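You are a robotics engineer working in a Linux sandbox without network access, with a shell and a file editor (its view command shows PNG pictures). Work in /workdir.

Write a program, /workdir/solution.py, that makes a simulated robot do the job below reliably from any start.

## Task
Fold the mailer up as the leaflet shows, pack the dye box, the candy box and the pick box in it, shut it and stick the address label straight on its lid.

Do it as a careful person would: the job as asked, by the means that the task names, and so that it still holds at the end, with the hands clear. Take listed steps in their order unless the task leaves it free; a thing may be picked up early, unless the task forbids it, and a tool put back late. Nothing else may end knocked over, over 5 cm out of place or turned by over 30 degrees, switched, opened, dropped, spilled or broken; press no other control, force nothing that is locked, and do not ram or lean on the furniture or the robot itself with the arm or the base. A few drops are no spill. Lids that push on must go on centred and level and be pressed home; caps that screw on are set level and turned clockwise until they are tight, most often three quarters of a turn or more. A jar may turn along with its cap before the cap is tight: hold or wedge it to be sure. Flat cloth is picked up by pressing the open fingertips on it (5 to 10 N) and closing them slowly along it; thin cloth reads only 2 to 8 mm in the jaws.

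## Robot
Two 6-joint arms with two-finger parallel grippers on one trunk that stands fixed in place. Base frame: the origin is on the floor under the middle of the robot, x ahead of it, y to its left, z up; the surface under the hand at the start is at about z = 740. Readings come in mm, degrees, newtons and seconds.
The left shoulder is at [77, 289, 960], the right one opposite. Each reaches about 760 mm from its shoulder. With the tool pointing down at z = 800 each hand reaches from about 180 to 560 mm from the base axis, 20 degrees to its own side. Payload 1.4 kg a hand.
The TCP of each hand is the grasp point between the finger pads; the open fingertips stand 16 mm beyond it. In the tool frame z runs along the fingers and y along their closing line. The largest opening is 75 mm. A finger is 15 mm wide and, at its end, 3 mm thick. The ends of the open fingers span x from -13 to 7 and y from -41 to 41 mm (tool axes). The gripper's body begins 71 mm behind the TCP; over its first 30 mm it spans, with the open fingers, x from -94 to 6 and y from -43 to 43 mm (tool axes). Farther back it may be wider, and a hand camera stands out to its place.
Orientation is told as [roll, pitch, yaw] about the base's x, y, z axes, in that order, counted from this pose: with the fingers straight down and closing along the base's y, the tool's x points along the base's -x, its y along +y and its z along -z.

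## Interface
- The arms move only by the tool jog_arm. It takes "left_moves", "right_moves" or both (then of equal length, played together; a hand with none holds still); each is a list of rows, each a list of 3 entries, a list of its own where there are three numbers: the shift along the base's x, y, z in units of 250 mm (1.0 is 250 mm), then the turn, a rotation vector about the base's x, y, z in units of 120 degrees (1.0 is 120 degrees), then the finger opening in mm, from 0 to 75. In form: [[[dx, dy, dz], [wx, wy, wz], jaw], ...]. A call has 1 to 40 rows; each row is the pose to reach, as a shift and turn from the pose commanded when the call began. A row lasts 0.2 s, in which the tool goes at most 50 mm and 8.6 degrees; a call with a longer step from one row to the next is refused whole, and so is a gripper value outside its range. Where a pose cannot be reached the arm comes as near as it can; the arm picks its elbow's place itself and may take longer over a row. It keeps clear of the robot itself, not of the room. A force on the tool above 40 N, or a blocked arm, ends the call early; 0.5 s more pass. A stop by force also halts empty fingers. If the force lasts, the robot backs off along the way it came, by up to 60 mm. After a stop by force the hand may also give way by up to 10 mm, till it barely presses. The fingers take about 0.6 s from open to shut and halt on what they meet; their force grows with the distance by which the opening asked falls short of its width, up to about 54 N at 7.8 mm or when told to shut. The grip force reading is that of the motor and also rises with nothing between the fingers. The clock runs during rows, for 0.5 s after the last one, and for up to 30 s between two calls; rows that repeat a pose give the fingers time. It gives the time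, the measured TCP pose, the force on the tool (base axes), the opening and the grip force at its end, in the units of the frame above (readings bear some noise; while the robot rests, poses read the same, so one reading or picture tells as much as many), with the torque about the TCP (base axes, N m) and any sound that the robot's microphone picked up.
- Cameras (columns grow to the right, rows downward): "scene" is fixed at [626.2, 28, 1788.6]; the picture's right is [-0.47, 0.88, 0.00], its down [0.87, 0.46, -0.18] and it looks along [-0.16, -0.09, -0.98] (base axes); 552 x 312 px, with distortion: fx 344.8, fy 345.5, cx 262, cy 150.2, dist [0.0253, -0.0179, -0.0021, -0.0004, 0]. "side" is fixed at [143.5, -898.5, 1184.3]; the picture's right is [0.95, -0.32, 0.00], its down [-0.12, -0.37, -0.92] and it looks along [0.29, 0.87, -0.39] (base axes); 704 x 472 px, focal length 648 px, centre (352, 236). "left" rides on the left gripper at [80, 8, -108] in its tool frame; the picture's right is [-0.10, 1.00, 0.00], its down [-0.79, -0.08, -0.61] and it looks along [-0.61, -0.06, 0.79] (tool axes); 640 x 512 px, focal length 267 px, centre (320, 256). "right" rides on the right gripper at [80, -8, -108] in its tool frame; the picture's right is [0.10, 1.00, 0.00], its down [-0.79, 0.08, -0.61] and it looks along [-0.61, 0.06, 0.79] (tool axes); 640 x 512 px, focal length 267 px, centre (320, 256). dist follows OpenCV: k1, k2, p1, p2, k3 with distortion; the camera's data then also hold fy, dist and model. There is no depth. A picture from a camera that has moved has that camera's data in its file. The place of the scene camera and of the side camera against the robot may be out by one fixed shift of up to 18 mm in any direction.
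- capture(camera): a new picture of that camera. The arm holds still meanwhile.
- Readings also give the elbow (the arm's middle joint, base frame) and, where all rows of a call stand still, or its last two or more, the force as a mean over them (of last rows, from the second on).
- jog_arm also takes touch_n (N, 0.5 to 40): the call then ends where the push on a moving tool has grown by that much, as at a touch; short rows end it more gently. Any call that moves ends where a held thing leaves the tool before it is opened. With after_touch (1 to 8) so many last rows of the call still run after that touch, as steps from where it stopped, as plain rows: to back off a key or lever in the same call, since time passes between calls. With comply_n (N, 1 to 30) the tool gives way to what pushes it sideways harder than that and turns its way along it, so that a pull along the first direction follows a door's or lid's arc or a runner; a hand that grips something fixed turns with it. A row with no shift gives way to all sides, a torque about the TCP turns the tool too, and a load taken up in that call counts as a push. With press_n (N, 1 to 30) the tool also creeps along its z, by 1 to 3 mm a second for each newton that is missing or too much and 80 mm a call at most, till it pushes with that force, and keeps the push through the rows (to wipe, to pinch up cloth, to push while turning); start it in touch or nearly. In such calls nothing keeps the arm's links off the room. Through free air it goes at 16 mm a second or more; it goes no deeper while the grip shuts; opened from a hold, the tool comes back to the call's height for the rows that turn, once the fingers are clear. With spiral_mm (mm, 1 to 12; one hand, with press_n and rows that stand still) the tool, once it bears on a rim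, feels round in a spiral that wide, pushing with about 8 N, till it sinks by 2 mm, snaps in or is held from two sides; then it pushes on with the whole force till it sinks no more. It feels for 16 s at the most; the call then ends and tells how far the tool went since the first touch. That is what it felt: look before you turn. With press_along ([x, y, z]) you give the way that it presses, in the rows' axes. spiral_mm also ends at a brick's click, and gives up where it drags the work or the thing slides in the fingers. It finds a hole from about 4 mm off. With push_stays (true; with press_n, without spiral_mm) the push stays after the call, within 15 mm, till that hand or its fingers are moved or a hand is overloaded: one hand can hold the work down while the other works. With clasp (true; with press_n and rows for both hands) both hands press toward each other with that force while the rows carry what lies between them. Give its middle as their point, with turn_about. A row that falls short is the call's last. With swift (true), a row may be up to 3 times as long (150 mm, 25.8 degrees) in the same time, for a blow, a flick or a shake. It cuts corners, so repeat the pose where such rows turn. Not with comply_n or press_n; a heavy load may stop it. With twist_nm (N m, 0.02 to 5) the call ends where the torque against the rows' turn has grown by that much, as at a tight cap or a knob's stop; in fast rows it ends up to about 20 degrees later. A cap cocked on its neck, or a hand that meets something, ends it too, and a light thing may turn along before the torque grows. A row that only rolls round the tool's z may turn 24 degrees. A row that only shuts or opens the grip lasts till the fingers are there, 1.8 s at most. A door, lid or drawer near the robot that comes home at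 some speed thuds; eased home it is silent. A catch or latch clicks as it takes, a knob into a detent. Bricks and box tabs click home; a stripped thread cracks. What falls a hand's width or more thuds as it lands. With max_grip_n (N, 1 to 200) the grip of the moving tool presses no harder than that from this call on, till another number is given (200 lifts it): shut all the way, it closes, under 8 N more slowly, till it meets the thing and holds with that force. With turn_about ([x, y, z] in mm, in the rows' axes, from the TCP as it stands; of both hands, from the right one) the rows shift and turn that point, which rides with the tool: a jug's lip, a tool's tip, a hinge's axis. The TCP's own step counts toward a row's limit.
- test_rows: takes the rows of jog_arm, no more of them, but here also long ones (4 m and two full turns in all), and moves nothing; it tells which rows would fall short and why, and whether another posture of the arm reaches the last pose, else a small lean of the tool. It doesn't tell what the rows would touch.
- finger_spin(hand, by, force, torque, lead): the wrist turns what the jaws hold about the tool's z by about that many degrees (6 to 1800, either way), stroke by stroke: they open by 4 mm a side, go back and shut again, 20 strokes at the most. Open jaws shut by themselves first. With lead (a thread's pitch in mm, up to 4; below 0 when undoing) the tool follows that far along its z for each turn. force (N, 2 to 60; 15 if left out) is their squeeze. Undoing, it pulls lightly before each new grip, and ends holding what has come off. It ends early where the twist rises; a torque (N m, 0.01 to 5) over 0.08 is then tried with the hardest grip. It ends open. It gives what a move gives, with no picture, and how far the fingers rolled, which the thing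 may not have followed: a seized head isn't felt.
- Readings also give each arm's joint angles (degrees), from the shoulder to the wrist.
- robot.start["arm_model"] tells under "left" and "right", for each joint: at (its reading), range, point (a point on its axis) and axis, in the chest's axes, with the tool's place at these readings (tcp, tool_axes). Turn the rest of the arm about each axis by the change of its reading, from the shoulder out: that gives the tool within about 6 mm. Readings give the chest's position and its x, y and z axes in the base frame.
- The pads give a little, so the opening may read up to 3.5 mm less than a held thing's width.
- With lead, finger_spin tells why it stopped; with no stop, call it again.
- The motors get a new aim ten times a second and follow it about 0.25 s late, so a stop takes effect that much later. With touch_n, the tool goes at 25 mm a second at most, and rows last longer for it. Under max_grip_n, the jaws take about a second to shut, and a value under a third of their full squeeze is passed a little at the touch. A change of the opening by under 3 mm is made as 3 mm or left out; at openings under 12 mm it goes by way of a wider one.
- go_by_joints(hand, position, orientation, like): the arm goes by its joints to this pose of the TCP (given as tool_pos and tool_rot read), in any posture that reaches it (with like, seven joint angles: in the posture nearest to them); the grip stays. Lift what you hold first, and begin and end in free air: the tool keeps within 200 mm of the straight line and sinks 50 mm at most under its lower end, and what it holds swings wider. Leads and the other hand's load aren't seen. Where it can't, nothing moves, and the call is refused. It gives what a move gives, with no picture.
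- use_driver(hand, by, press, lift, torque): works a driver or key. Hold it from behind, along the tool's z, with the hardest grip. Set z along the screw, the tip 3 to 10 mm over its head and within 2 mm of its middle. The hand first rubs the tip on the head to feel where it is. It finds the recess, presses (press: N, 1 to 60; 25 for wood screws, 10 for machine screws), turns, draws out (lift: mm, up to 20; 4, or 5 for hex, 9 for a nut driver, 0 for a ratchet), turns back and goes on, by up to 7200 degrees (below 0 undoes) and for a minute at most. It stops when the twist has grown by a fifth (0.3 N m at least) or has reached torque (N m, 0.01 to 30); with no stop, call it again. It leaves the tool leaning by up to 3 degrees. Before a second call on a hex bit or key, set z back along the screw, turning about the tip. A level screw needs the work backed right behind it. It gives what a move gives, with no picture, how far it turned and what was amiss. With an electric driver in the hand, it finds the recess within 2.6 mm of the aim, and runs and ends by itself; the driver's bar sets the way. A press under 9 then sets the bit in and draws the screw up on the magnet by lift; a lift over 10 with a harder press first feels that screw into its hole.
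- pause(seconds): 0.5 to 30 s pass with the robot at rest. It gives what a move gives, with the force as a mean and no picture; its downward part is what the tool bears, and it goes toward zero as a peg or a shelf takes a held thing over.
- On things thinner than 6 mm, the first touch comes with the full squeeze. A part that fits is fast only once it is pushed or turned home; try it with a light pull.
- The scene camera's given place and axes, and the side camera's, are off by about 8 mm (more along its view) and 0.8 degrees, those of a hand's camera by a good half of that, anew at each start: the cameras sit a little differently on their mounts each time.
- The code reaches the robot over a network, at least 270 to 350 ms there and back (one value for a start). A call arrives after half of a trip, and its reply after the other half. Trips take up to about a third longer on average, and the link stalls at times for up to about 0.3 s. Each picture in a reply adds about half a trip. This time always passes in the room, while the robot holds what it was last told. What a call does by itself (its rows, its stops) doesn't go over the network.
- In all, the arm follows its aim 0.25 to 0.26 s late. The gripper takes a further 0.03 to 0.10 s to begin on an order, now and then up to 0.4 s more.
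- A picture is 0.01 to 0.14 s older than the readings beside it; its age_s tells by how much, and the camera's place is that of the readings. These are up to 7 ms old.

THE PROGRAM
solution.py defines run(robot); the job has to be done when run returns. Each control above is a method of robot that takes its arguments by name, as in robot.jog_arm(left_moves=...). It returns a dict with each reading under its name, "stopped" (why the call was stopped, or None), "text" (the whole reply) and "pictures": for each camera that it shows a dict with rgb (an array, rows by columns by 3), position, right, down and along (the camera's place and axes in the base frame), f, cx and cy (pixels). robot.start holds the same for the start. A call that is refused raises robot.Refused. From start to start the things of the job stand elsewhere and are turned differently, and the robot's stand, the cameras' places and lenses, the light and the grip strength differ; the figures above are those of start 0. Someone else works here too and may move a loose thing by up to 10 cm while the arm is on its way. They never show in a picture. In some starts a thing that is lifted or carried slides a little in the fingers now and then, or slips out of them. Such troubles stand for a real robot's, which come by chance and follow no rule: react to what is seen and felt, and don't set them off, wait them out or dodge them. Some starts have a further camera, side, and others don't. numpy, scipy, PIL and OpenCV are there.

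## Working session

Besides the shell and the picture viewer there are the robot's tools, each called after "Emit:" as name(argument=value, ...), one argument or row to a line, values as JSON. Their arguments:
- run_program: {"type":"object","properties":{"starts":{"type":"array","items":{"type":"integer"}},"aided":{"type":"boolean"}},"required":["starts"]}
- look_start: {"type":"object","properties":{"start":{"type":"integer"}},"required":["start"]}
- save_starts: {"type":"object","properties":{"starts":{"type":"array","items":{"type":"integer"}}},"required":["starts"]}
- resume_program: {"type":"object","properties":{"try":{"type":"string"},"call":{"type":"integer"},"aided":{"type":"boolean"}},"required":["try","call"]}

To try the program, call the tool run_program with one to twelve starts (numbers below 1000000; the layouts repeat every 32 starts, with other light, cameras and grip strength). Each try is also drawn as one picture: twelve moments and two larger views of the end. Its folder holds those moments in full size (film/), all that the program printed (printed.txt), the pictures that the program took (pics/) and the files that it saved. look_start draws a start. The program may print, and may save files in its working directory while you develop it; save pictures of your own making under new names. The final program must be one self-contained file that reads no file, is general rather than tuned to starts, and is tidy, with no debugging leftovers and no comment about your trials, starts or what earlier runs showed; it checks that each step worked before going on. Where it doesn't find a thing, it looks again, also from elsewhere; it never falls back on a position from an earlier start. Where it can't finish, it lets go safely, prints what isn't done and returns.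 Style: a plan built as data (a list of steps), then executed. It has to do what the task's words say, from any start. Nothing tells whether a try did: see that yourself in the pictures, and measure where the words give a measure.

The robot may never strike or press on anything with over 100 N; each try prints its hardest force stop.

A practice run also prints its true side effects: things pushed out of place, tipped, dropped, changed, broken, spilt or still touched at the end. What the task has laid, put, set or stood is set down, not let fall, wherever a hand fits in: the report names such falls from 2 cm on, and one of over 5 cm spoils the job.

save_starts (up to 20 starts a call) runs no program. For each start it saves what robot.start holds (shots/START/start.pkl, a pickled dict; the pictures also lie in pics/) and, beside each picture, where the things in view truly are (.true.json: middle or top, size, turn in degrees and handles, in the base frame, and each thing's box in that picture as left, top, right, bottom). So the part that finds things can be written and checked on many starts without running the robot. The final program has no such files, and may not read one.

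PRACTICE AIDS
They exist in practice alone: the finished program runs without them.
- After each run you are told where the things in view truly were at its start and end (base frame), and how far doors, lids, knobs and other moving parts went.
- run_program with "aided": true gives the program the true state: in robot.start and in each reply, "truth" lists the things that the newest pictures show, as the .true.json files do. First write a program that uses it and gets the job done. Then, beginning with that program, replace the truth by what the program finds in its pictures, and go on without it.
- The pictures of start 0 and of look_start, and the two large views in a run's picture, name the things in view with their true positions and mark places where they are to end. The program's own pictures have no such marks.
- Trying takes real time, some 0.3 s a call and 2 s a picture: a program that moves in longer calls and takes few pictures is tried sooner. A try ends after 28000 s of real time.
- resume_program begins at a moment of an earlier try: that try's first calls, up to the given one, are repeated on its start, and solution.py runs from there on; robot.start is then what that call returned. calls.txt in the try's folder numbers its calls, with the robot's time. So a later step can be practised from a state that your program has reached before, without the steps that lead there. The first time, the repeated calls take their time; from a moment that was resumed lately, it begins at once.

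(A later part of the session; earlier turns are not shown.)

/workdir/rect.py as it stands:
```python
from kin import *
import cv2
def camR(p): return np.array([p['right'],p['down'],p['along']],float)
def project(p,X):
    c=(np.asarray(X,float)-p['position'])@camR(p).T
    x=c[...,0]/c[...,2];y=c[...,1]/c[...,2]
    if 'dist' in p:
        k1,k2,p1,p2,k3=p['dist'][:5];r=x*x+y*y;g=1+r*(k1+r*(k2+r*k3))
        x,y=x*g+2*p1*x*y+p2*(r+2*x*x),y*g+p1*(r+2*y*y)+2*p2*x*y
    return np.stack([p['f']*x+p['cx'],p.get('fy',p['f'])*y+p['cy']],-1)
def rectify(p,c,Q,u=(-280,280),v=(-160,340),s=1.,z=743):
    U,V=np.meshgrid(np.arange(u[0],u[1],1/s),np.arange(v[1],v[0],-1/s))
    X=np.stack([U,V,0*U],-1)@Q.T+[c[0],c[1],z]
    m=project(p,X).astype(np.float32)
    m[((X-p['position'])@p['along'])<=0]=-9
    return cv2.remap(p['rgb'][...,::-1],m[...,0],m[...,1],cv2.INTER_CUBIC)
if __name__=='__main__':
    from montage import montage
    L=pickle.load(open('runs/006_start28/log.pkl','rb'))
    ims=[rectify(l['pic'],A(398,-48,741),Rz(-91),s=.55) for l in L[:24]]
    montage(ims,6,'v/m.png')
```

```bash
cd /workdir; cat ops.py ops2.py ops3.py ops4.py solution.py
```

```text
from rig import *
rad=np.radians
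def cs(a): return A(np.cos(rad(a)),np.sin(rad(a)))
def other(h): return 'left' if h=='right' else 'right'
def drag(d,h,goal,yaw=-90):
    for k in range(3):
        d.look();e=A(*goal,0)-A(*d.c[:2],0)
        if np.linalg.norm(e)<8: break
        d.hold(h,20,30,0,0,0,70,n=8);d.rel(h,e*(1+12/np.linalg.norm(e)),v=40,hold=2);d.say('drag',h);d.up(h,30)
    d.look()
def lift(d,h,at,L,top,o,I=20):
    """at(r,z) gives the tip place r out from the hinge; the edge is carried up by friction"""
    d.mv(h,(*at(L+10,60),*o),(*at(L+10,14),*o),hold=2);z0=d.land(h,*at(L+10,0)[:2],*o)
    d.mv(h,(*at(L+10,z0),*o),(*at(L+2-I,z0-.5),*o),v=25,hold=2);d.say(' edge',h)
    d.mv(h,*[(*at(L*cs(a)[0]+2-I*cs(a*.7)[0],z0+L*cs(a)[1]),*o) for a in np.linspace(0,top,8)],v=25,hold=1);d.say(' top',h)
    d.mv(h,(*at(L*cs(top)[0]+8,L*cs(top)[1]+4),*o),(*at(L+18,L*cs(top)[1]),*o),v=80);d.say(' free')
def push(d,h,at,L,top,o,z=8):
    r=L-13;a0=np.degrees(np.arcsin(z/r))
    d.mv(h,(*at(L+18,z+25),*o),(*at(L+12,z),*o),hold=1)
    d.mv(h,*[(*at(*(r*cs(a)+A(0,1.4))),*o) for a in np.arange(a0,top+1,(top-a0)/10)],v=40,hold=3);d.say(' over',h)
    d.mv(h,*[(*at(*((r+k)*cs(a))),*o) for a,k in((min(top-30,100),8),(min(top-45,70),20),(min(top-45,60),45))],v=80);d.say(' rest')
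def hold_base(d,h,v=38): d.hold(h,122,v,0,-1.5,0,70,n=16);d.say('hold',h)
def front_lift(d):
    d.mv('right',(160,-100,160,60));d.mv('left',(60,45,150,90,20))
    d.hold('left',-15,45,90,20,0,0,n=18);d.cap('side');d.look()
    lift(d,'right',lambda r,z:(30,-59-r,z),69.5,70,lambda a:(90,8,a/3),I=22)
    d.mv('right',(100,-130,130,90));d.up('left',100)
def front_over(d):
    h='right';o=(90,15,0,0,0)
    d.mv(h,(88,-135,80,*o),(88,-135,25,*o),hold=1)
    d.mv(h,*[(88,v,z,*o) for v,z in((-118,28),(-103,38),(-80,46),(-60,48),(-40,46),(-19,32))],v=50,hold=4);d.say('front over',h,-1)
    d.mv(h,(88,-45,55,*o),(88,-85,60,*o),(88,-90,110,*o),v=80,hold=1);d.say('front rest')
def front_ear(d,h):
    W=[(100+r*np.cos(rad(a)),-63+r*np.sin(rad(a)),z,y) for a,r,z,y in((-50,55,42,-30),(-10,38,42,-30),(30,36,42,-20),(60,36,42,-10),(90,36,42,0),(120,36,42,15),(140,36,42,30))]
    d.mv(h,(*W[0][:2],110,W[0][3]),W[0]);d.mv(h,*W[1:],v=50,hold=3);d.say('ear over',h)
    d.mv(h,W[4],W[3],(*W[3][:2],110,0),v=80,hold=1);d.say('ear rest')
def side_lift(d,h):
    d.mv(h,(256,0,110));lift(d,h,lambda r,z:(173.3+r,0,z),74,80,lambda a:(0,a/5,0),I=18)
def move_box(d,h,name,to):
    t=d.T[name];x,y,_=t['centre'];mid=-SGN[h]*-45;yaw=(t['yaw']-mid+90)%180-90+mid
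    d.go(**{h:[d.wv(h,x,y,80,yaw,74),d.wv(h,x,y,25,yaw,74)]},hold=1);d.go(**{h:d.wv(h,x,y,4,yaw,74)},v=60,hold=1)
    d.go(**{h:(None,None,0)},hold=3,max_grip_n=20);d.say('grip',h)
    d.go(**{h:[d.wv(h,x,y,50,yaw,0),d.wv(h,*to[:2],50,to[2],0)]});d.go(**{h:d.wv(h,*to[:2],3,to[2],0)},v=50,hold=1)
    d.go(**{h:(None,None,74)},hold=2,max_grip_n=200);d.up(h,80);print(d.T[name])
def ear_lift(d,h,sv,top=100):
    at=lambda r,z:(100+r,sv*88,z);b=-8*(sv<0)
    d.mv(h,(165,sv*88,110));lift(d,h,at,53.5,52,(0,0,b));push(d,h,at,53.5,top,(0,25,b))
def ear_raise(d,h,sv,top,ear=62,r=45,n=30):
    """pinch the standing ear and swing its wall up"""
    e=rad(ear);u=100+n*np.cos(e);nn=n*np.sin(e);lean=90-ear
    P=lambda a,j:(u,sv*(59+r*cs(a)[0]-nn*cs(a)[1]),1.4+r*cs(a)[1]+nn*cs(a)[0],0,lean,(-8-.3*a) if sv<0 else .5*a,j)
    p=P(0,44);d.mv(h,(u+25,p[1],100,*p[3:]),(u+12,*p[1:]),hold=1);d.say(' around',h)
    d.mv(h,P(0,0),v=20,hold=4,max_grip_n=8);d.say(' pinched',h)
    d.mv(h,*[P(a,0) for a in np.linspace(0,top,8)],v=30,hold=2);d.say(' raised',h)
    return P(top,0)
def front_stroke(d,h,u,top,out=0,N=20,b=3,g=14):
    d.mv(h,(u,-130,60,90,out,b,75,-1),(u,-130,12,90,out,b,75,-1),hold=1)
    def W(v0,a,N,fp,j=75,jj=75,dz=0):
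        p,R,_=d.wf(h,(u,v0,2.8+dz,90,out,-a,jj,1),(0,0,-N),fp);return p,R,j
    dz=d.settle(h,lambda dz:W(-54,-b,N,0,dz=dz-1),N)-1
    d.go(**{h:W(-56,-b,N,0,55,70,dz)},hold=5,max_grip_n=g);d.say2('squeezed',h)
    d.go(**{h:[W(-56,a,N,1,55,70,dz) for a in np.linspace(-b,top,9)]},w=20,hold=1);d.say2('turned',h)
    d.go(**{h:[W(-56,a,N*.6,1,55,70,dz) for a in np.linspace(top,top*.4,4)]},w=30,hold=0)
    d.go(**{h:W(-56,top*.4,N*.5,1,75,75,dz)},hold=2,max_grip_n=200);d.up(h,40);d.cap('side');d.look();print(d.angles())
def front_fork(d,h,u,a0,out=0,b=2,last=-30):
    depth=69.5*cs(a0)[1]
    def P(a,b):
        al=rad(max(0,90-a-b));j=depth*np.tan(al)+2.8/np.cos(al)
        return A(-59,1.4)+69.5*A(-cs(a)[0],cs(a)[1])+depth*A(cs(b)[1],-cs(b)[0])-1.4*cs(b),min(j,69)
    def W(a,b,N=0,jaw=0,dz=0):
        E,j=P(a,b);p,R,_=d.wf(h,(u,E[0]+4,E[1]+dz,90,out*np.clip((a-90)/(-last),0,1),b,j,-1),(0,0,-N),1);return p,R,jaw
    d.mv(h,(u,-129,70,90,0,b,75,-1),(u,-129,15,90,0,b,75,-1),hold=1)
    dz=d.settle(h,lambda dz:W(a0,b,6,75,dz),6);d.say2('around',h)
    d.go(**{h:W(a0,b,6,0,dz)},hold=4,max_grip_n=30);d.say2('fork',h)
    a1=a0
    for a in np.linspace(a0,90-b,5)[1:]:
        d.go(**{h:[W(x,b,3) for x in np.linspace(a1,a,4)[1:]]},v=30,hold=1);d.say2('fork %d'%a,h);a1=a
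    d.go(**{h:W(90-b,b,3)},hold=3,max_grip_n=200);d.say2('firm',h)
    for a in(105,90-last):
        d.go(**{h:[W(a-8,98-a,3),W(a,90-a,3)]},v=30,w=20,hold=1);d.say2('twist %d'%a,h)
from rig import *
from ops import drag,move_box,cs,rad,other
def see(d,tag=''):
    d.cap('side');a=d.angles();d.cap('scene');d.look()
    o={k:t['now'] for k,t in d.T.items() if 'now' in t and abs(t['now'])>2}
    m=d.T['mailer'];print('  >',tag,'t=%.0f M%s %s t%s'%(d.last['time'],m['centre'][:2],m['yaw'],m['tilt']),' '.join(sorted(''.join(w[0] for w in k.split()[1:]).upper()+('w' if 'wing' in k else '')+'=%.0f'%x for k,x in o.items())))
def now(d,k): return d.T['mailer '+k]['now']
def stroke(d,h,at,top,N=20,g=11,tilts=(3,4.2,1.8,5)):
    """at(r,z,a) gives pose arguments (u,v,z,yaw,out,back) of the pressing finger r out from its hinge, turned by a; at.f is that finger"""
    def W(r,a,N,fp,j=75,jj=75,z=2.8):
        p,R,_=d.wf(h,(*at(r,z,a),jj,at.f),np.array(at.push)*N*.25*(fp>0)+A(0,0,-N),fp*at.f);return p,R,j
    r0=at.L-75+at.gap;r1=r0+2;jj=70
    for b in tilts:
        d.go(**{h:[W(r0,-b,0,0,z=60),W(r0,-b,0,0,z=16)]},hold=1)
        z=1.8+d.settle(h,lambda dz:W(r0,-b,N,0,z=1.8+dz),N)
        d.go(**{h:W(r1,-b,N,0,55,jj,z)},hold=5,max_grip_n=g);d.say2('squeezed',h)
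        d.go(**{h:[W(r1,a,N,1,55,jj,z) for a in np.linspace(-b,top,9)]},w=20,hold=1);d.say2('turned',h)
        ok=d.last[h+'_opening']>58 and d.last[h+'_gripper_force']>4
        d.go(**{h:[W(r1,a,N*.6,1,55,jj,z) for a in np.linspace(top,top*.4,4)]},w=30)
        d.go(**{h:W(r1,top*.4,N*.4,1,75,75,z)},hold=2,max_grip_n=200)
        d.go(**{h:(d.cmd[h][0]-50*d.cmd[h][1][:,2],)},v=120,hold=1);see(d)
        if ok: return True
def site(f,L,gap,push,fn): fn.f,fn.L,fn.gap,fn.push=f,L,gap,push;return fn
FRONT=site(1,69.5,.5,(0,1,0),lambda r,z,a:(75,-59-r,z,90,8,-a))
BACK=site(-1,66.5,4.5,(0,-1,0),lambda r,z,a:(117,59+r,z,90,8,a))
SIDE_=site(-1,74,2,(-1,0,0),lambda r,z,a:(173.3+r,0,z,0,-a,0))
def front_twist(d,h,u=75,out=20,top=50,xc=340):
    def W(v,z,b,j,N=0,dv=0,jc=None):
        p,R,_=d.wf(h,(u,v+dv,z,90,out,b,max(j,3),1),(0,0,-N),1);return p,R,j if jc is None else jc
    d.go(**{h:[W(-54,70,2,75),W(-54,18,2,75)]},hold=1)
    z=3+d.settle(h,lambda dz:W(-54,3+dz,2,75,4),4);d.say2('around',h)
    d.go(**{h:W(-59,z+1,2,62,4,jc=0)},v=30,hold=4,max_grip_n=12);d.say2('touch',h)
    d.go(**{h:[W(-61,z+6,1,45,4,jc=0),W(-63,z+14,0,25,4,jc=0),W(-59,z+16,0,3,2,jc=0)]},v=12,hold=2,max_grip_n=28);d.say2('forked',h)
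    d.go(**{h:W(-58,z+5,0,0,2)},v=15,hold=1,max_grip_n=12);d.say2('seated',h)
    d.go(**{h:W(-58,z+7,0,0,0)},hold=2,max_grip_n=200)
    dv=min(0,xc-d.c[0]);d.go(**{h:W(-58,z+7,0,0,0,dv)},v=50);r=z+4
    H=lambda a:W(-59+r*cs(a)[1]+1.4*cs(a)[0],3+r*cs(a)[0],-a,0,0,dv)
    d.go(**{h:[H(a) for a in np.linspace(0,top,7)]},w=20,hold=2);d.say2('twisted',h);d.cap('side');print(d.angles())
    d.go(**{h:[H(a) for a in np.linspace(top,-8,7)]},w=30);d.go(**{h:W(-60,z+7,8,0,0)},v=50,hold=1)
    d.go(**{h:W(-47,z+8,4,30)},hold=3);d.up(h,90);see(d)
def hold(d,h,u=62,v=-10,N=18,o=(0,0,0,70)):
    W=lambda z,N:d.wf(h,(u,v,z,*o,0),(0,0,-N),0)
    d.go(**{h:[W(110,0),W(16,0)]},hold=1);d.settle(h,lambda dz:W(2+dz,N),N);d.cap('side');d.look()
def sweep(d,h,W,v=40,hold=3): d.mv(h,*W,v=v,hold=hold)
def back_ear(d,h):
    from ops import lift
    at=lambda r,z:(100+r,88,z);b=8
    d.mv(h,(165,88,110,0,0,b));lift(d,h,at,53.5,52,(0,0,b));d.cap('side');d.look()
    r=40;P=lambda a,r,out:(100+r*cs(a)[0],88,1.4+r*cs(a)[1],0,out,b+4)
    d.mv(h,(175,88,30,0,28,b),(168,88,5,0,28,b),hold=1)
    d.mv(h,*[P(a,r,28-a/10) for a in np.arange(10,151,14)],v=40,hold=3);d.say2('over',h)
    d.mv(h,P(110,48,15),P(75,60,15),P(70,110,5),v=80);see(d)
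from ops2 import *
QUIET=False
def brief(d,tag,h):
    d.cap('side')
    if tag in('sq','tu') and QUIET: return
    j=d.jaw[h];d.jaw[h]=d.last[h+'_opening'];I=lambda x:','.join('%.0f'%k for k in x)
    print(tag,I(d.tip(h,-1)),I(d.tip(h,1)),'L',I(d.ang(h)),'P',I(d.push(h)),'j%.1f'%d.last[h+'_opening'],d.angles());d.jaw[h]=j
FRONT=site(1,69.5,.5,(0,1,0),lambda r,z,a:(75,-59-r,z,90,8,-a))
EAR=site(-1,53.5,5,(-1,0,0),lambda r,z,a:(100+r,85,z,0,-a,12))
SIDE_=site(-1,67.2,3,(-1,0,0),lambda r,z,a:(180.1+r,-10,z,0,-a,5))
def ratchet(d,h,at,top=40,last=50,N=20,g=11,n=8,once=False,tilts=(3,4.2,1.8,5.4,.6)):
    J=min(75,at.L+12);r0=at.L-J+at.gap;r1=min(r0+2,-3)
    def W(a,j,N=0,fp=1,jc=None,z=2.8,r=r1):
        p,R,_=d.wf(h,(*at(r,z,a),j,at.f),np.array(at.push)*N*.25*(fp>0)+A(0,0,-N),fp*at.f);return p,R,j if jc is None else jc
    go=lambda W,**k:d.go(**{h:W},**k);jaw=lambda:d.last[h+'_opening']
    for b in tilts:
        go([W(-b,J,z=70,r=r0),W(-b,J,z=16,r=r0)],hold=1)
        z=1.8+d.settle(h,lambda dz:W(-b,J,N,0,z=1.8+dz,r=r0),N)
        j=at.L-r1-2;go(W(-b,j,N,0,at.L-15,z),hold=6,max_grip_n=g);brief(d,'sq',h)
        if jaw()>at.L-8:
            go([W(a,j,N,1,at.L-15,z) for a in np.linspace(-b,top,9)],w=20,hold=1);brief(d,'tu',h)
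            if jaw()>at.L-10: break
        go((None,None,J),hold=2,max_grip_n=200);d.up(h,40);see(d)
    else: return
    for k in range(n):
        go([W(a,j,N*.6,1,d.jaw[h],z) for a in np.linspace(top,top*.5,4)],w=30)
        go([W(top*.5,J,N*.5,1,J,z)]*3+[W(a,J,N*.5,1,J,z) for a in np.linspace(top*.5,-2,4)],w=30,hold=1,max_grip_n=200)
        if once: d.up(h,60);see(d);return
        j=at.L-5;go(W(-2,j,N,1,0,z),hold=7,max_grip_n=g);brief(d,'sq',h);j=jaw()
        if j<at.L*.6: break
        go([W(a,j,N,1,0,z) for a in np.linspace(-2,top,9)],w=20,hold=1);brief(d,'tu',h);j=jaw()
        if j<at.L*.6: break
    go(W(0,3,8,1,0,z+1,-1.4),hold=4,max_grip_n=200);brief(d,'pinch',h)
    go([W(a,3,N*.7,1,0,z+1+a/30,-1.4) for a in np.linspace(0,last,9)],w=20,hold=3);brief(d,'twist',h)
    go([W(a,3,2,1,0,z+2,-1.4) for a in np.linspace(last,-10,5)],w=40)
    go(W(-10,24,0,1,24,z+5,-10),hold=3);go(W(-5,24,0,1,24,z+90,5));see(d)
def front_ear(d,h,top=125):
    a0=now(d,'front wall');v0=-59-42*cs(a0)[0]
    W=[(100+r*cs(a)[0],v0+r*cs(a)[1],36,y,8) for a,r,y in((-50,55,-30),(-10,40,-30),(30,40,-20),(60,40,-10),(90,40,0),(top-10,40,15),(top+8,40,30))]
    d.mv(h,(*W[0][:2],110,*W[0][3:]),W[0]);d.mv(h,*W[1:],v=50,hold=3);brief(d,'ear over',h)
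    d.mv(h,W[4],(W[3][0]+15,*W[3][1:]),(W[3][0]+15,W[3][1],120,0),v=80,hold=1);see(d)
def side_up(d,h,top=100):
    sd=h+' ';t=now(d,sd+'wall top');i=now(d,sd+'inner wall')+t
    E=A(173.3,1.4)+6.8*cs(t)+18*cs(i)
    d.mv(h,(E[0]+100*cs(i)[0],-10,110,0,90-i,5,40),(E[0],-10,E[1],0,90-i,5,40),hold=1);d.go(**{h:(None,None,0)},hold=4);brief(d,'pinch',h)
    def P(a,l):
        p=A(103.3,1.4)+70*cs(a)+24*cs(90-l);return (p[0],-10,p[1],0,l,5,0)
    d.mv(h,*[P(a,(90-i)+(-40-90+i)*min(1,a/60)) for a in np.linspace(0,top,11)],v=50,hold=3);brief(d,'top',h)
    d.mv(h,P(75,-40),P(55,-38),v=50);brief(d,'back',h)
    p=P(55,-38);d.mv(h,(*p[:6],30),hold=3);d.mv(h,(p[0]-40,-10,p[2]+55,0,-35,5,30),(p[0]-20,-10,p[2]+90,0,0,5,30));see(d)
from ops3 import *
FRONT=site(1,69.5,3,(0,1,0),lambda r,z,a:(75,-59-r,z,90,8,-a));FRONT.k=lambda h:'front wall';FRONT.g=11;FRONT.N=22
EAR=site(-1,53.5,9,(-1,0,0),lambda r,z,a:(100+r,88,z,0,-a,12));EAR.k=lambda h:h+' back ear';EAR.g=5.5;EAR.N=18
SIDE_=site(-1,67.2,4.5,(-1,0,0),lambda r,z,a:(180.1+r,0,z,0,-a,5));SIDE_.k=lambda h:h+' inner wall';SIDE_.g=7;SIDE_.N=18
def stroke(d,h,at,top,last,b=3):
    a0=now(d,at.k(h));N=at.N;span=at.L*cs(a0)[0];r0=-min(9,at.gap+(at.L-span)*.6);J=min(75,span-r0+7)
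    def W(a,j,N=0,fp=1,jc=None,z=2.8,r=r0):
        p,R,_=d.wf(h,(*at(r,z,a),j,at.f),np.array(at.push)*N*.2*(fp>0)+A(0,0,-N),fp*at.f);return p,R,j if jc is None else jc
    go=lambda W,**k:d.go(**{h:W},**k);jaw=lambda:d.last[h+'_opening'];flat=a0<6
    if not flat: b=1.5
    go([W(-b,J,z=80),W(-b,J,z=16)],hold=1)
    z=1.8+d.settle(h,lambda dz:W(-b,J,N,1-flat,z=1.8+dz),N)
    jc=at.L-15 if flat else 0
    j=span-r0;go(W(-b,j,N,1-flat,jc,z),hold=8,max_grip_n=at.g*(1.6 if a0>30 else 1));brief(d,'sq',h);j=jaw()
    if j>span-8:
        go([W(a,j,N,1,jc,z) for a in np.linspace(-b,top,9)],w=20,hold=1);brief(d,'tu',h);j=jaw()
        if flat or j>at.L*.6:
            go(W(top,min(75,j+12),N*.3,1,None,z),hold=2,max_grip_n=200);go(W(top*.6,75,0,z=35));go(W(0,75,0,z=90));see(d);return False
    elif flat: go((None,None,J),hold=2,max_grip_n=200);d.up(h,70);see(d);return False
    go(W(0,3,8,1,0,z+1,-1.4),hold=4,max_grip_n=200);brief(d,'pinch',h)
    go([W(a,3,N*.6,1,0,z+1+a/30,-1.4) for a in np.linspace(0,last,9)],w=20,hold=3);brief(d,'twist',h)
    go([W(a,3,2,1,0,z+2,-1.4) for a in np.linspace(last,-10,5)],w=40)
    go(W(-10,24,0,1,24,z+5,-10),hold=3);go(W(-5,24,0,1,24,z+90,5));see(d);return True
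def fold(d,h,at,goal,top,last,n=7):
    tilts=[3,4.2,1.8,5.4,.6,3,3]
    for k in range(n):
        if now(d,at.k(h))>goal: return
        stroke(d,h,at,top,last,tilts[k])
MIR=np.diag([-1.,1,1])
def wp(d,h,tip,R,jaw,F=(0,0,0),f=0,jc=None):
    """tip of finger f at tip with local orientation R (right-hand frame, mirrored for the left)"""
    tip=A(*tip);p=tip-R@A(0,-f*jaw/2,TIP);F=A(*F)
    if h=='left': p,tip,F,R=MIR@p,MIR@tip,MIR@F,MIR@R@np.diag([1,-1.,1])
    c=A(*d.c[:2],740);return (*to_cmd_f(h,c+d.Q@p,d.Q@R,d.off[h],d.Q@F,c+d.Q@tip),jaw if jc is None else jc)
def Rx(a): return rv([a,0,0])
def Ry(a): return rv([0,a,0])
def back_wall(d,h,top=50,a=30,b=16,keep=88):
    t0=now(d,'back wall');e=now(d,h+' back ear');l0=max(0,t0-36);t1=min(keep,t0+top-l0)
    def W(t,e,j,b=b,N=0):
        R=Rx(t)@Ry(90-e)@Rx(l0-t0)@BASE_R
        return wp(d,h,A(0,59,1.4)+Rx(t)@A(100+b*cs(e)[0],a,b*cs(e)[1]),R,j,(0,0,-N))
    go=lambda W,**k:d.go(**{h:W},**k)
    go([W(t0,e,34,100),W(t0,e,34,70)]);go(W(t0,e,34),v=80,hold=1);go(W(t0,e,0),hold=4,max_grip_n=200);brief(d,'pinch',h)
    go([W(t,e+(82-e)*min(1,(t-t0)/20),0,N=4+10*min(1,(t-t0)/20)) for t in np.linspace(t0,t1,8)],w=20,hold=2);brief(d,'up',h)
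    if t1>=keep: return True
    tr=max(t0,.64*(t1-15))
    go([W(t,75,0,N=3) for t in np.linspace(t1,tr,4)],w=30);go(W(tr,75,30),hold=3);go(W(tr,75,30,100));see(d)
def side_roll(d,h,v=-24,bk=14):
    def W(ph,de,r,L,j,F=0):
        H=A(103.3,1.4)+70*cs(ph);n=cs(ph+de-90);t=H+3.4*cs(ph+de/2)*2+(r-4)*cs(ph+de)+1.4*n
        return wp(d,h,(t[0],v,t[1]),Rx(bk)@Ry(L)@BASE_R,j,(-F*n[0],0,-F*n[1]),-1)
    T=lambda u,z,L,j,f=-1,F=(0,0,0):wp(d,h,(u,v,z),Rx(bk)@Ry(L)@BASE_R,j,F,f)
    go=lambda W,**k:d.go(**{h:W},**k)
    go([T(265,80,30,0),T(268,25,42,0)]);go(T(265,5,42,0),v=60,hold=2);brief(d,'low',h)
    go([T(232,5,42,0),W(12,20,50,42,0),W(30,28,52,42,0)],v=50,hold=1);brief(d,'a',h)
    go([W(45,40,55,40,0,2),W(60,60,55,40,60,3)],v=50,hold=1);brief(d,'b',h)
    go([W(70,75,55,40,70,3),W(78,90,55,38,68,4)],v=40,hold=1);brief(d,'c',h)
    go([W(88,108,55,20,66,4)],v=40,hold=1);brief(d,'d',h)
    go([W(90,135,55,8,50,5)],v=40,hold=1);brief(d,'e',h)
    go([W(90,160,52,3,28,6)],v=40,hold=1);brief(d,'f',h)
    r=go([T(95,20,0,0,-1)],v=40,hold=4);brief(d,'g',h);print([l for l in r['text'].split('\n') if 'click' in l or 'sound' in l])
    go(T(88,22,0,24),hold=3);go(T(88,120,0,24));see(d)
import sys; sys.path.insert(0,'/workdir')
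from ops4 import *
def run(robot):
    d=Rig(robot);see(d);d.anchor('right');d.anchor('left');h='left'
    for k in range(4):
        if back_wall(d,h): break
    d.cap('scene');d.look()
    side_roll(d,'right')
```

```bash
cd /workdir; cat vis.py calfit.py chk.py geo.py; ls runs | tail -8; ls runs/062_start28 runs/062_start28/*/ | head -60; ls start0 start0/pics
```

```text
from rect import *
from scipy.ndimage import map_coordinates
def mirror(p): return [(-u,v) for u,v in p[::-1]]
def sym(p): return p+mirror(p)
def flipv(p): return [(u,-v) for u,v in p[::-1]]
EAR=[(100,61.5),(149.5,61.5),(153.5,65.5),(153.5,110.5),(129,124),(100,126.5)]
WING=[(92.5,131.5),(104.6,133.6),(114.7,138.6),(124.8,146.1),(134.9,156.2),(152.8,180.8),(152.8,214.5),(92.5,236.3)]
# name: parent, hinge point, hinge axis, outline (anticlockwise)
PANELS={'base':(None,(0,0),(1,0),sym([(103.3,-59),(103.3,59)])),
 'front':('base',(0,-59),(-1,0),[(0,-118.2),(7.3,-121.2),(10.3,-128.5),(100,-128.5),(100,-59),(-100,-59),(-100,-128.5),(-10.3,-128.5),(-7.3,-121.2)]),
 'back':('base',(0,59),(1,0),sym([(100,59),(100,129.2)])),
 'lid':('back',(0,129.2),(1,0),sym([(92.5,129.2),(92.5,243.6)])),
 'flap':('lid',(0,243.6),(1,0),sym([(88.7,243.6),(88.7,287),(86,296),(79,303.5),(70,306.6)]))}
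for s,n in((1,'R'),(-1,'L')):
    f=(lambda p:p) if s>0 else mirror
    for k,par,u,poly in(('outer','base',103.3,[(103.3,-59.2),(173.3,-59.2),(173.3,59.2),(103.3,59.2)]),('top','outer'+n,173.3,[(173.3,-56),(180.1,-55.7),(180.1,55.7),(173.3,56)]),
        ('inner','top'+n,180.1,[(180.1,-55.7),(247.3,-53),(247.3,53),(180.1,55.7)]),('bear','back',100,EAR),('fear','front',100,flipv(EAR)),('wing','lid',92.5,WING)):
        PANELS[k+n]=(par,(s*u,0),(0,-s),f(poly))
TRUE={'front':'front wall','back':'back wall','lid':'lid','flap':'tuck flap'}
for n,w in(('R','right'),('L','left')):
    for k,t in(('outer','outer wall'),('top','wall top'),('inner','inner wall'),('bear','back ear'),('fear','front ear'),('wing','lid wing')): TRUE[k+n]=w+' '+t
def frames(ang):
    F={}
    for k,(par,h,a,_) in PANELS.items():
        if par is None: F[k]=(np.eye(3),np.zeros(3));continue
        R,t=F[par];h=A(*h,0);r=rv(A(*a,0)*ang.get(k,0.));F[k]=(R@r,t+R@(h-r@h))
    return F
def inside(poly,P):
    poly=np.asarray(poly);a=poly;b=np.roll(poly,-1,0);x=P[:,0,None];y=P[:,1,None]
    with np.errstate(all='ignore'):
        return (((a[:,1]>y)!=(b[:,1]>y))&(x<(b[:,0]-a[:,0])*(y-a[:,1])/(b[:,1]-a[:,1])+a[:,0])).sum(1)%2==1
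def edge_samples(step=5):
    S={}
    for k,(_,_,_,poly) in PANELS.items():
        p=np.array(poly,float);o=[]
        for a,b in zip(p,np.roll(p,-1,0)):
            L=np.linalg.norm(b-a);n=max(1,int(L/step));t=(b-a)/L
            for i in range(n): o.append([*(a+(b-a)*(i+.5)/n),*t])
        S[k]=np.array(o)
    return S
SAMPLES=edge_samples()
def covered(F,eye,X,skip=None):
    """is there card on the ray from eye through X (mailer frame)"""
    hit=np.zeros(len(X),bool);D=X-eye
    for k,(R,t) in F.items():
        e=(eye-t)@R;d=D@R
        with np.errstate(all='ignore'): s=-e[2]/d[:,2]
        hit|=(s>0)&inside(PANELS[k][3],e[:2]+s[:,None]*d[:,:2])
    return hit
def redness(rgb):
    f=rgb.astype(np.float32);return f[...,0]-1.7*f[...,1]
def moved(p,x,pivot):
    """camera p after a turn x[3:] (degrees) about pivot and a shift x[:3]"""
    r=rv(x[3:]);q=dict(p);q['position']=pivot+r@(p['position']-pivot)+x[:3]
    for k in('right','down','along'): q[k]=r@p[k]
    return q
def silhouette(p,c,Q,ang,gap=4):
    F=frames(ang);eye=(p['position']-c)@Q;X=[];T=[];N=[];K=[];Lc=[]
    for k,(R,t) in F.items():
        s=SAMPLES[k];z=np.zeros((len(s),1));x=np.hstack([s[:,:2],z]);tg=np.hstack([s[:,2:],z])@R.T;w=x@R.T+t
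        n=np.cross(tg,w-eye);n/=np.linalg.norm(n,axis=1)[:,None]
        n*=np.sign((n*(np.hstack([s[:,3:],-s[:,2:3],z])@R.T)).sum(1))[:,None]
        x[:,2]=1.4*np.sign(n@R[:,2])
        X.append(x@R.T+t);T.append(tg);N.append(n);K+=[k]*len(s);Lc.append(x)
    X,T,N,Lc=map(np.vstack,(X,T,N,Lc));K=np.array(K)
    ok=~covered(F,eye,X+N*1.)&~covered(F,eye,X+N*gap)&((X@Q.T+c-p['position'])@p['along']>40)
    return X[ok],N[ok],K[ok],Lc[ok]
def search(p,red,Xw,Nw,reach):
    a=project(p,Xw);n=project(p,Xw+Nw)-a;sc=np.linalg.norm(n,axis=1);n/=sc[:,None]
    ts=np.arange(-reach-3,reach+3.01,.5);pts=a[:,None]+n[:,None]*ts[None,:,None]
    v=map_coordinates(red,[pts[...,1],pts[...,0]],order=1,cval=np.nan)
    g=map_coordinates(p['rgb'][...,1],[pts[...,1],pts[...,0]],order=1,output=np.float32)
    r=v+1.7*g
    i=np.arange(6,len(ts)-7)
    good=(v[:,i]>0)&(v[:,i+1]<=0)&(v[:,i-5]>.12*r[:,i-5]+4)&(v[:,i+6]<-.1*r[:,i+6]-4)&(r[:,i+6]>.5*r[:,i-5])
    cost=np.where(good,np.abs(ts[i]),1e9);j=cost.argmin(1);k=np.arange(len(a));ok=cost[k,j]<1e8;j=i[j]
    with np.errstate(all='ignore'): t=ts[j]+.5*v[k,j]/(v[k,j]-v[k,j+1])
    return ok,a+n*t[:,None],n
def fit_camera(p,c,Q,ang={},reaches=(25,14,8,4,3,2),prior=(15,15,15,5,5,5)):
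    red=cv2.GaussianBlur(redness(p['rgb']),(0,0),.7);x=np.zeros(6);pv=p['position'];W=np.diag(1/np.array(prior,float)**2)
    for reach in reaches:
        q=moved(p,x,pv);X,N,K,_=silhouette(q,c,Q,ang);Xw=X@Q.T+c
        ok,m,n=search(q,red,Xw,N@Q.T,reach);Xw,m,n=Xw[ok],m[ok],n[ok]
        res=lambda x:((project(moved(p,x,pv),Xw)-m)*n).sum(1)
        for it in range(4):
            r=res(x);J=np.array([(res(x+e*.01)-r)/.01 for e in np.eye(6)]).T
            s=max(.6,reach/4);w=1/(1+(r/s)**2)/s**2/4
            H=J.T@(J*w[:,None]);x=x-np.linalg.solve(H+W,J.T@(w*r)+W@x)
    return moved(p,x,pv),x,H,res(x),m
def draw(p,c,Q,ang={},im=None,col=(255,255,0),s=1):
    im=cv2.resize(p['rgb'][...,::-1],None,fx=s,fy=s,interpolation=cv2.INTER_CUBIC) if im is None else im
    for k,(R,t) in frames(ang).items():
        P=np.array([[*a,1.4] for a in PANELS[k][3]])@R.T+t;W=P@Q.T+c
        if ((W-p['position'])@p['along']).min()>10: cv2.polylines(im,[(((project(p,W)+.5)*s-.5)*16).astype(np.int32)],True,col,1,cv2.LINE_AA,4)
    return im
if __name__=='__main__':
    L=pickle.load(open('runs/006_start28/log.pkl','rb'));c,Q=A(398,-48,741.4),Rz(-91);O=[]
    for l in L:
        p=l['pic'];t0=time.time();q,x,H,r,m=fit_camera(p,c,Q);h=l['cam']
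        s=''
        if h in HANDS:
            t=np.array(l['read'][h+'_tool_pos'])+16*rpy(l['read'][h+'_tool_rot'])[:,2];s=p['position']+rv(x[3:])@(t-p['position'])+x[:3]-t
            O.append((h,l['read'],p,q,x,H))
        print(h,x,len(r),'%.2f'%np.median(abs(r)),'tip',s,joints(l['read'],h).round() if h in HANDS else '')
    print(time.time()-t0);pickle.dump(O,open('v/fits.pkl','wb'))
from vis import *
from scipy.optimize import least_squares
O=pickle.load(open('v/fits.pkl','rb'))
def gtorque(h,q):
    p,R,P,Ax=fk(h,q,True)
    ms=[(1.2,(P[1]+P[2])/2,2),(1.0,(P[2]+P[3])/2,3),(.45,(P[3]+P[4])/2,4),(.4,P[4],5),(.7,P[4]+80*R[:,2],6)]
    return np.array([sum(np.cross(c-P[i],A(0,0,-9.81*m))@Ax[i] for m,c,n in ms if i<n)/1000 for i in range(6)])
for h in HANDS:
  D=[o for o in O if o[0]==h][:9]
  for mode in(0,1,2):
    def res(z,show=False):
        out=[z[:3]/8,z[3:6]/.5,z[6:12]/2,z[12:15]/.3]
        for _,rd,p,q,x,H in D:
            t=np.array(rd[h+'_tool_pos']);R=rpy(rd[h+'_tool_rot']);q0=ik(h,t,R)
            dq=z[6:12]*(mode>0)
            if mode>1: dq=dq+np.r_[0,z[12:15],0,0]*gtorque(h,q0)
            t1,R1=fk(h,q0+dq)
            pos=t1+R1@(R.T@(p['position']-t)+z[:3]);Rc=R1@rv(z[3:6])@R.T
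            e=np.r_[pos-p['position'],logR(Rc)]-x
            C=np.linalg.inv(H)+np.diag([.5,.5,.5,.1,.1,.1])**2
            out.append(np.linalg.cholesky(np.linalg.inv(C)).T@e)
            if show: print('    ',e,np.sqrt(np.diag(C)))
        return np.concatenate(out)
    r=least_squares(res,np.zeros(15));np.set_printoptions(precision=2)
    print(h,mode,'%.1f'%r.cost,r.x[:3],r.x[3:6],r.x[6:12],r.x[12:]);np.set_printoptions(precision=1)
  res(r.x,True)
from geo import *
from rig import pose
def P(h,c,*a,Q=Rz(-90)): return pose(h,c,Q,*a)
def parts(h,c,*a,Q=Rz(-90)):
    p,R,j=pose(h,c,Q,*a);return arm_parts(h,p,R,j)
def chk(c,L=None,R=None,ang={},lim=6,Q=Rz(-90),skip=()):
    c=A(c[0],c[1],741.4);o=[];M=mailer_parts(c,Q,ang);M={k:v for k,v in M.items() if k not in skip};G={}
    for h,a in(('left',L),('right',R)):
        if a is None: continue
        p,Rr,j=pose(h,c,Q,*a);G[h]=arm_parts(h,p,Rr,j)
        o.append('%s m%d %s %s'%(h[0],margin(h,p,Rr),clear(G[h],M,lim),clear({k:v for k,v in G[h].items() if k not in('upper',)},robot_parts(),25,2) or ''))
    if len(G)==2:o.append('gap %s'%clear(G['left'],G['right'],200,1))
    return ' | '.join(o)
"""offline clearance checker and drawing (development only)"""
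from vis import *
from scipy.spatial import ConvexHull
import itertools
def box(x,y,z): return np.array(list(itertools.product(x,y,z)),float)
SEC=[(16,-5.5,2),(-6,-29,5.5),(-28,-56,14),(-44,-94,23),(-55,-94,24.5)]
def grip_parts(jaw):
    o={}
    for s in(1,-1):
        for i,(a,b) in enumerate(zip(SEC,SEC[1:])):
            o['f%d%+d'%(i,s)]=np.vstack([box((x,6.5),(s*jaw/2,s*(jaw/2+t)),(z,)) for z,x,t in(a,b)])
    o['body']=box((-94,7),(-43,43),(-53,-81))
    c=np.radians(np.arange(0,360,45))
    o['motor']=np.array([(-44+30*np.cos(a),30*np.sin(a),z) for a in c for z in(-81,-205)])
    o['stick']=box((-15,80),(-6,6),(-119,-131));o['cam']=box((76,108),(-20,20),(-106,-140))
    return o
def capsule(a,b,r):
    d=(b-a)/np.linalg.norm(b-a);e=np.cross(d,[.3,.5,.8]);e/=np.linalg.norm(e);f=np.cross(d,e)
    c=np.radians(np.arange(0,360,45))
    return np.array([p+r*(np.cos(t)*e+np.sin(t)*f) for t in c for p in(a,b)]+[a-d*r*.7,b+d*r*.7])
def arm_parts(h,p,R,jaw):
    o={k:v@R.T+p for k,v in grip_parts(jaw).items()};q=ik(h,p,R)
    if q is not None:
        _,_,P,Ax=fk(h,q,True)
        o['upper']=capsule(P[1],P[2],48);o['fore']=capsule(P[2],P[3],38);o['wrist']=capsule(P[3],P[4],38)
    return o
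def mailer_parts(c,Q,ang):
    o={}
    for k,(R,t) in frames(ang).items():
        o[k]=(np.array([(*a,z) for a in PANELS[k][3] for z in(-1.4,1.4)])@R.T+t)@Q.T+c
    return o
def gap(a,b):
    """distance between convex point sets, negative when they overlap"""
    ca,cb=a.mean(0),b.mean(0);far=np.linalg.norm(ca-cb)-np.linalg.norm(a-ca,axis=1).max()-np.linalg.norm(b-cb,axis=1).max()
    if far>110: return far
    E=ConvexHull((a[:,None]-b[None]).reshape(-1,3),qhull_options='QJ').equations
    return E[:,3].max()
def clear(Aa,Bb,lim=10,n=4):
    o=sorted((round(gap(a,b)),k,l) for k,a in Aa.items() for l,b in Bb.items())
    seen=set();r=[]
    for g,k,l in o:
        if g<lim and l not in seen: seen.add(l);r.append('%s/%s %d'%(k,l,g))
    return r[:n]
def view(groups,c,az,el,s=1.,size=(460,420),z0=60):
    im=np.full((size[1],size[0],3),235,np.uint8)
    al=A(np.cos(np.radians(el))*np.cos(np.radians(az)),np.cos(np.radians(el))*np.sin(np.radians(az)),-np.sin(np.radians(el)))
    r=A(np.sin(np.radians(az)),-np.cos(np.radians(az)),0);dn=np.cross(al,r);zb=np.full(size[::-1],1e9)
    Y,X=np.mgrid[:size[1],:size[0]]
    for col,parts in groups:
        for k,P in parts.items():
            W=(P-c-A(0,0,z0))@np.array([r,dn,al]).T*s+A(size[0]/2,size[1]/2,0);H=ConvexHull(W,qhull_options='QJ')
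            for tri,e in zip(H.simplices,H.equations):
                if e[2]>-.02: continue
                m=np.zeros(size[::-1],np.uint8);cv2.fillConvexPoly(m,W[tri,:2].round().astype(np.int32),1)
                i=np.nonzero(m);z=-(e[0]*i[1]+e[1]*i[0]+e[3])/e[2];ok=z<zb[i];i=(i[0][ok],i[1][ok]);zb[i]=z[ok]
                im[i]=np.array(col)*(.6+.4*abs(e[:3]@A(.35,.55,.75)))
    return im
def robot_parts():
    o={'slab':box((-200,166),(-450,450),(795,855))}
    for s in(1,-1): o['col%+d'%s]=capsule(A(60,300*s,860),A(70,300*s,960),50)
    return o
055_start28
056_start28
057_start28
058_start28
059_start28
060_start28
061_start28
062_start28
runs/062_start28:
calls.txt
film
film.png
pics
printed.txt
solution.py

runs/062_start28/film/:
00_327s.png
01_345s.png
02_364s.png
03_404s.png
04_428s.png
05_434s.png
06_454s.png
07_472s.png
08_489s.png
09_507s.png
10_533s.png
11_533s.png

runs/062_start28/pics/:
323_side.json
323_side.png
324_scene.json
324_scene.png
330_side.json
330_side.png
332_side.json
332_side.png
336_side.json
336_side.png
337_scene.json
337_scene.png
341_side.json
341_side.png
343_side.json
343_side.png
347_side.json
347_side.png
348_scene.json
348_scene.png
352_side.json
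352_side.png
354_side.json
354_side.png
358_side.json
358_side.png
359_scene.json
359_scene.png
363_side.json
363_side.png
365_side.json
365_side.png
369_side.json
369_side.png
370_scene.json
370_scene.png
371_scene.json
start0:
pics

start0/pics:
000_left.json
000_left.png
000_right.json
000_right.png
000_scene.json
000_scene.png
000_side.json
000_side.png
```

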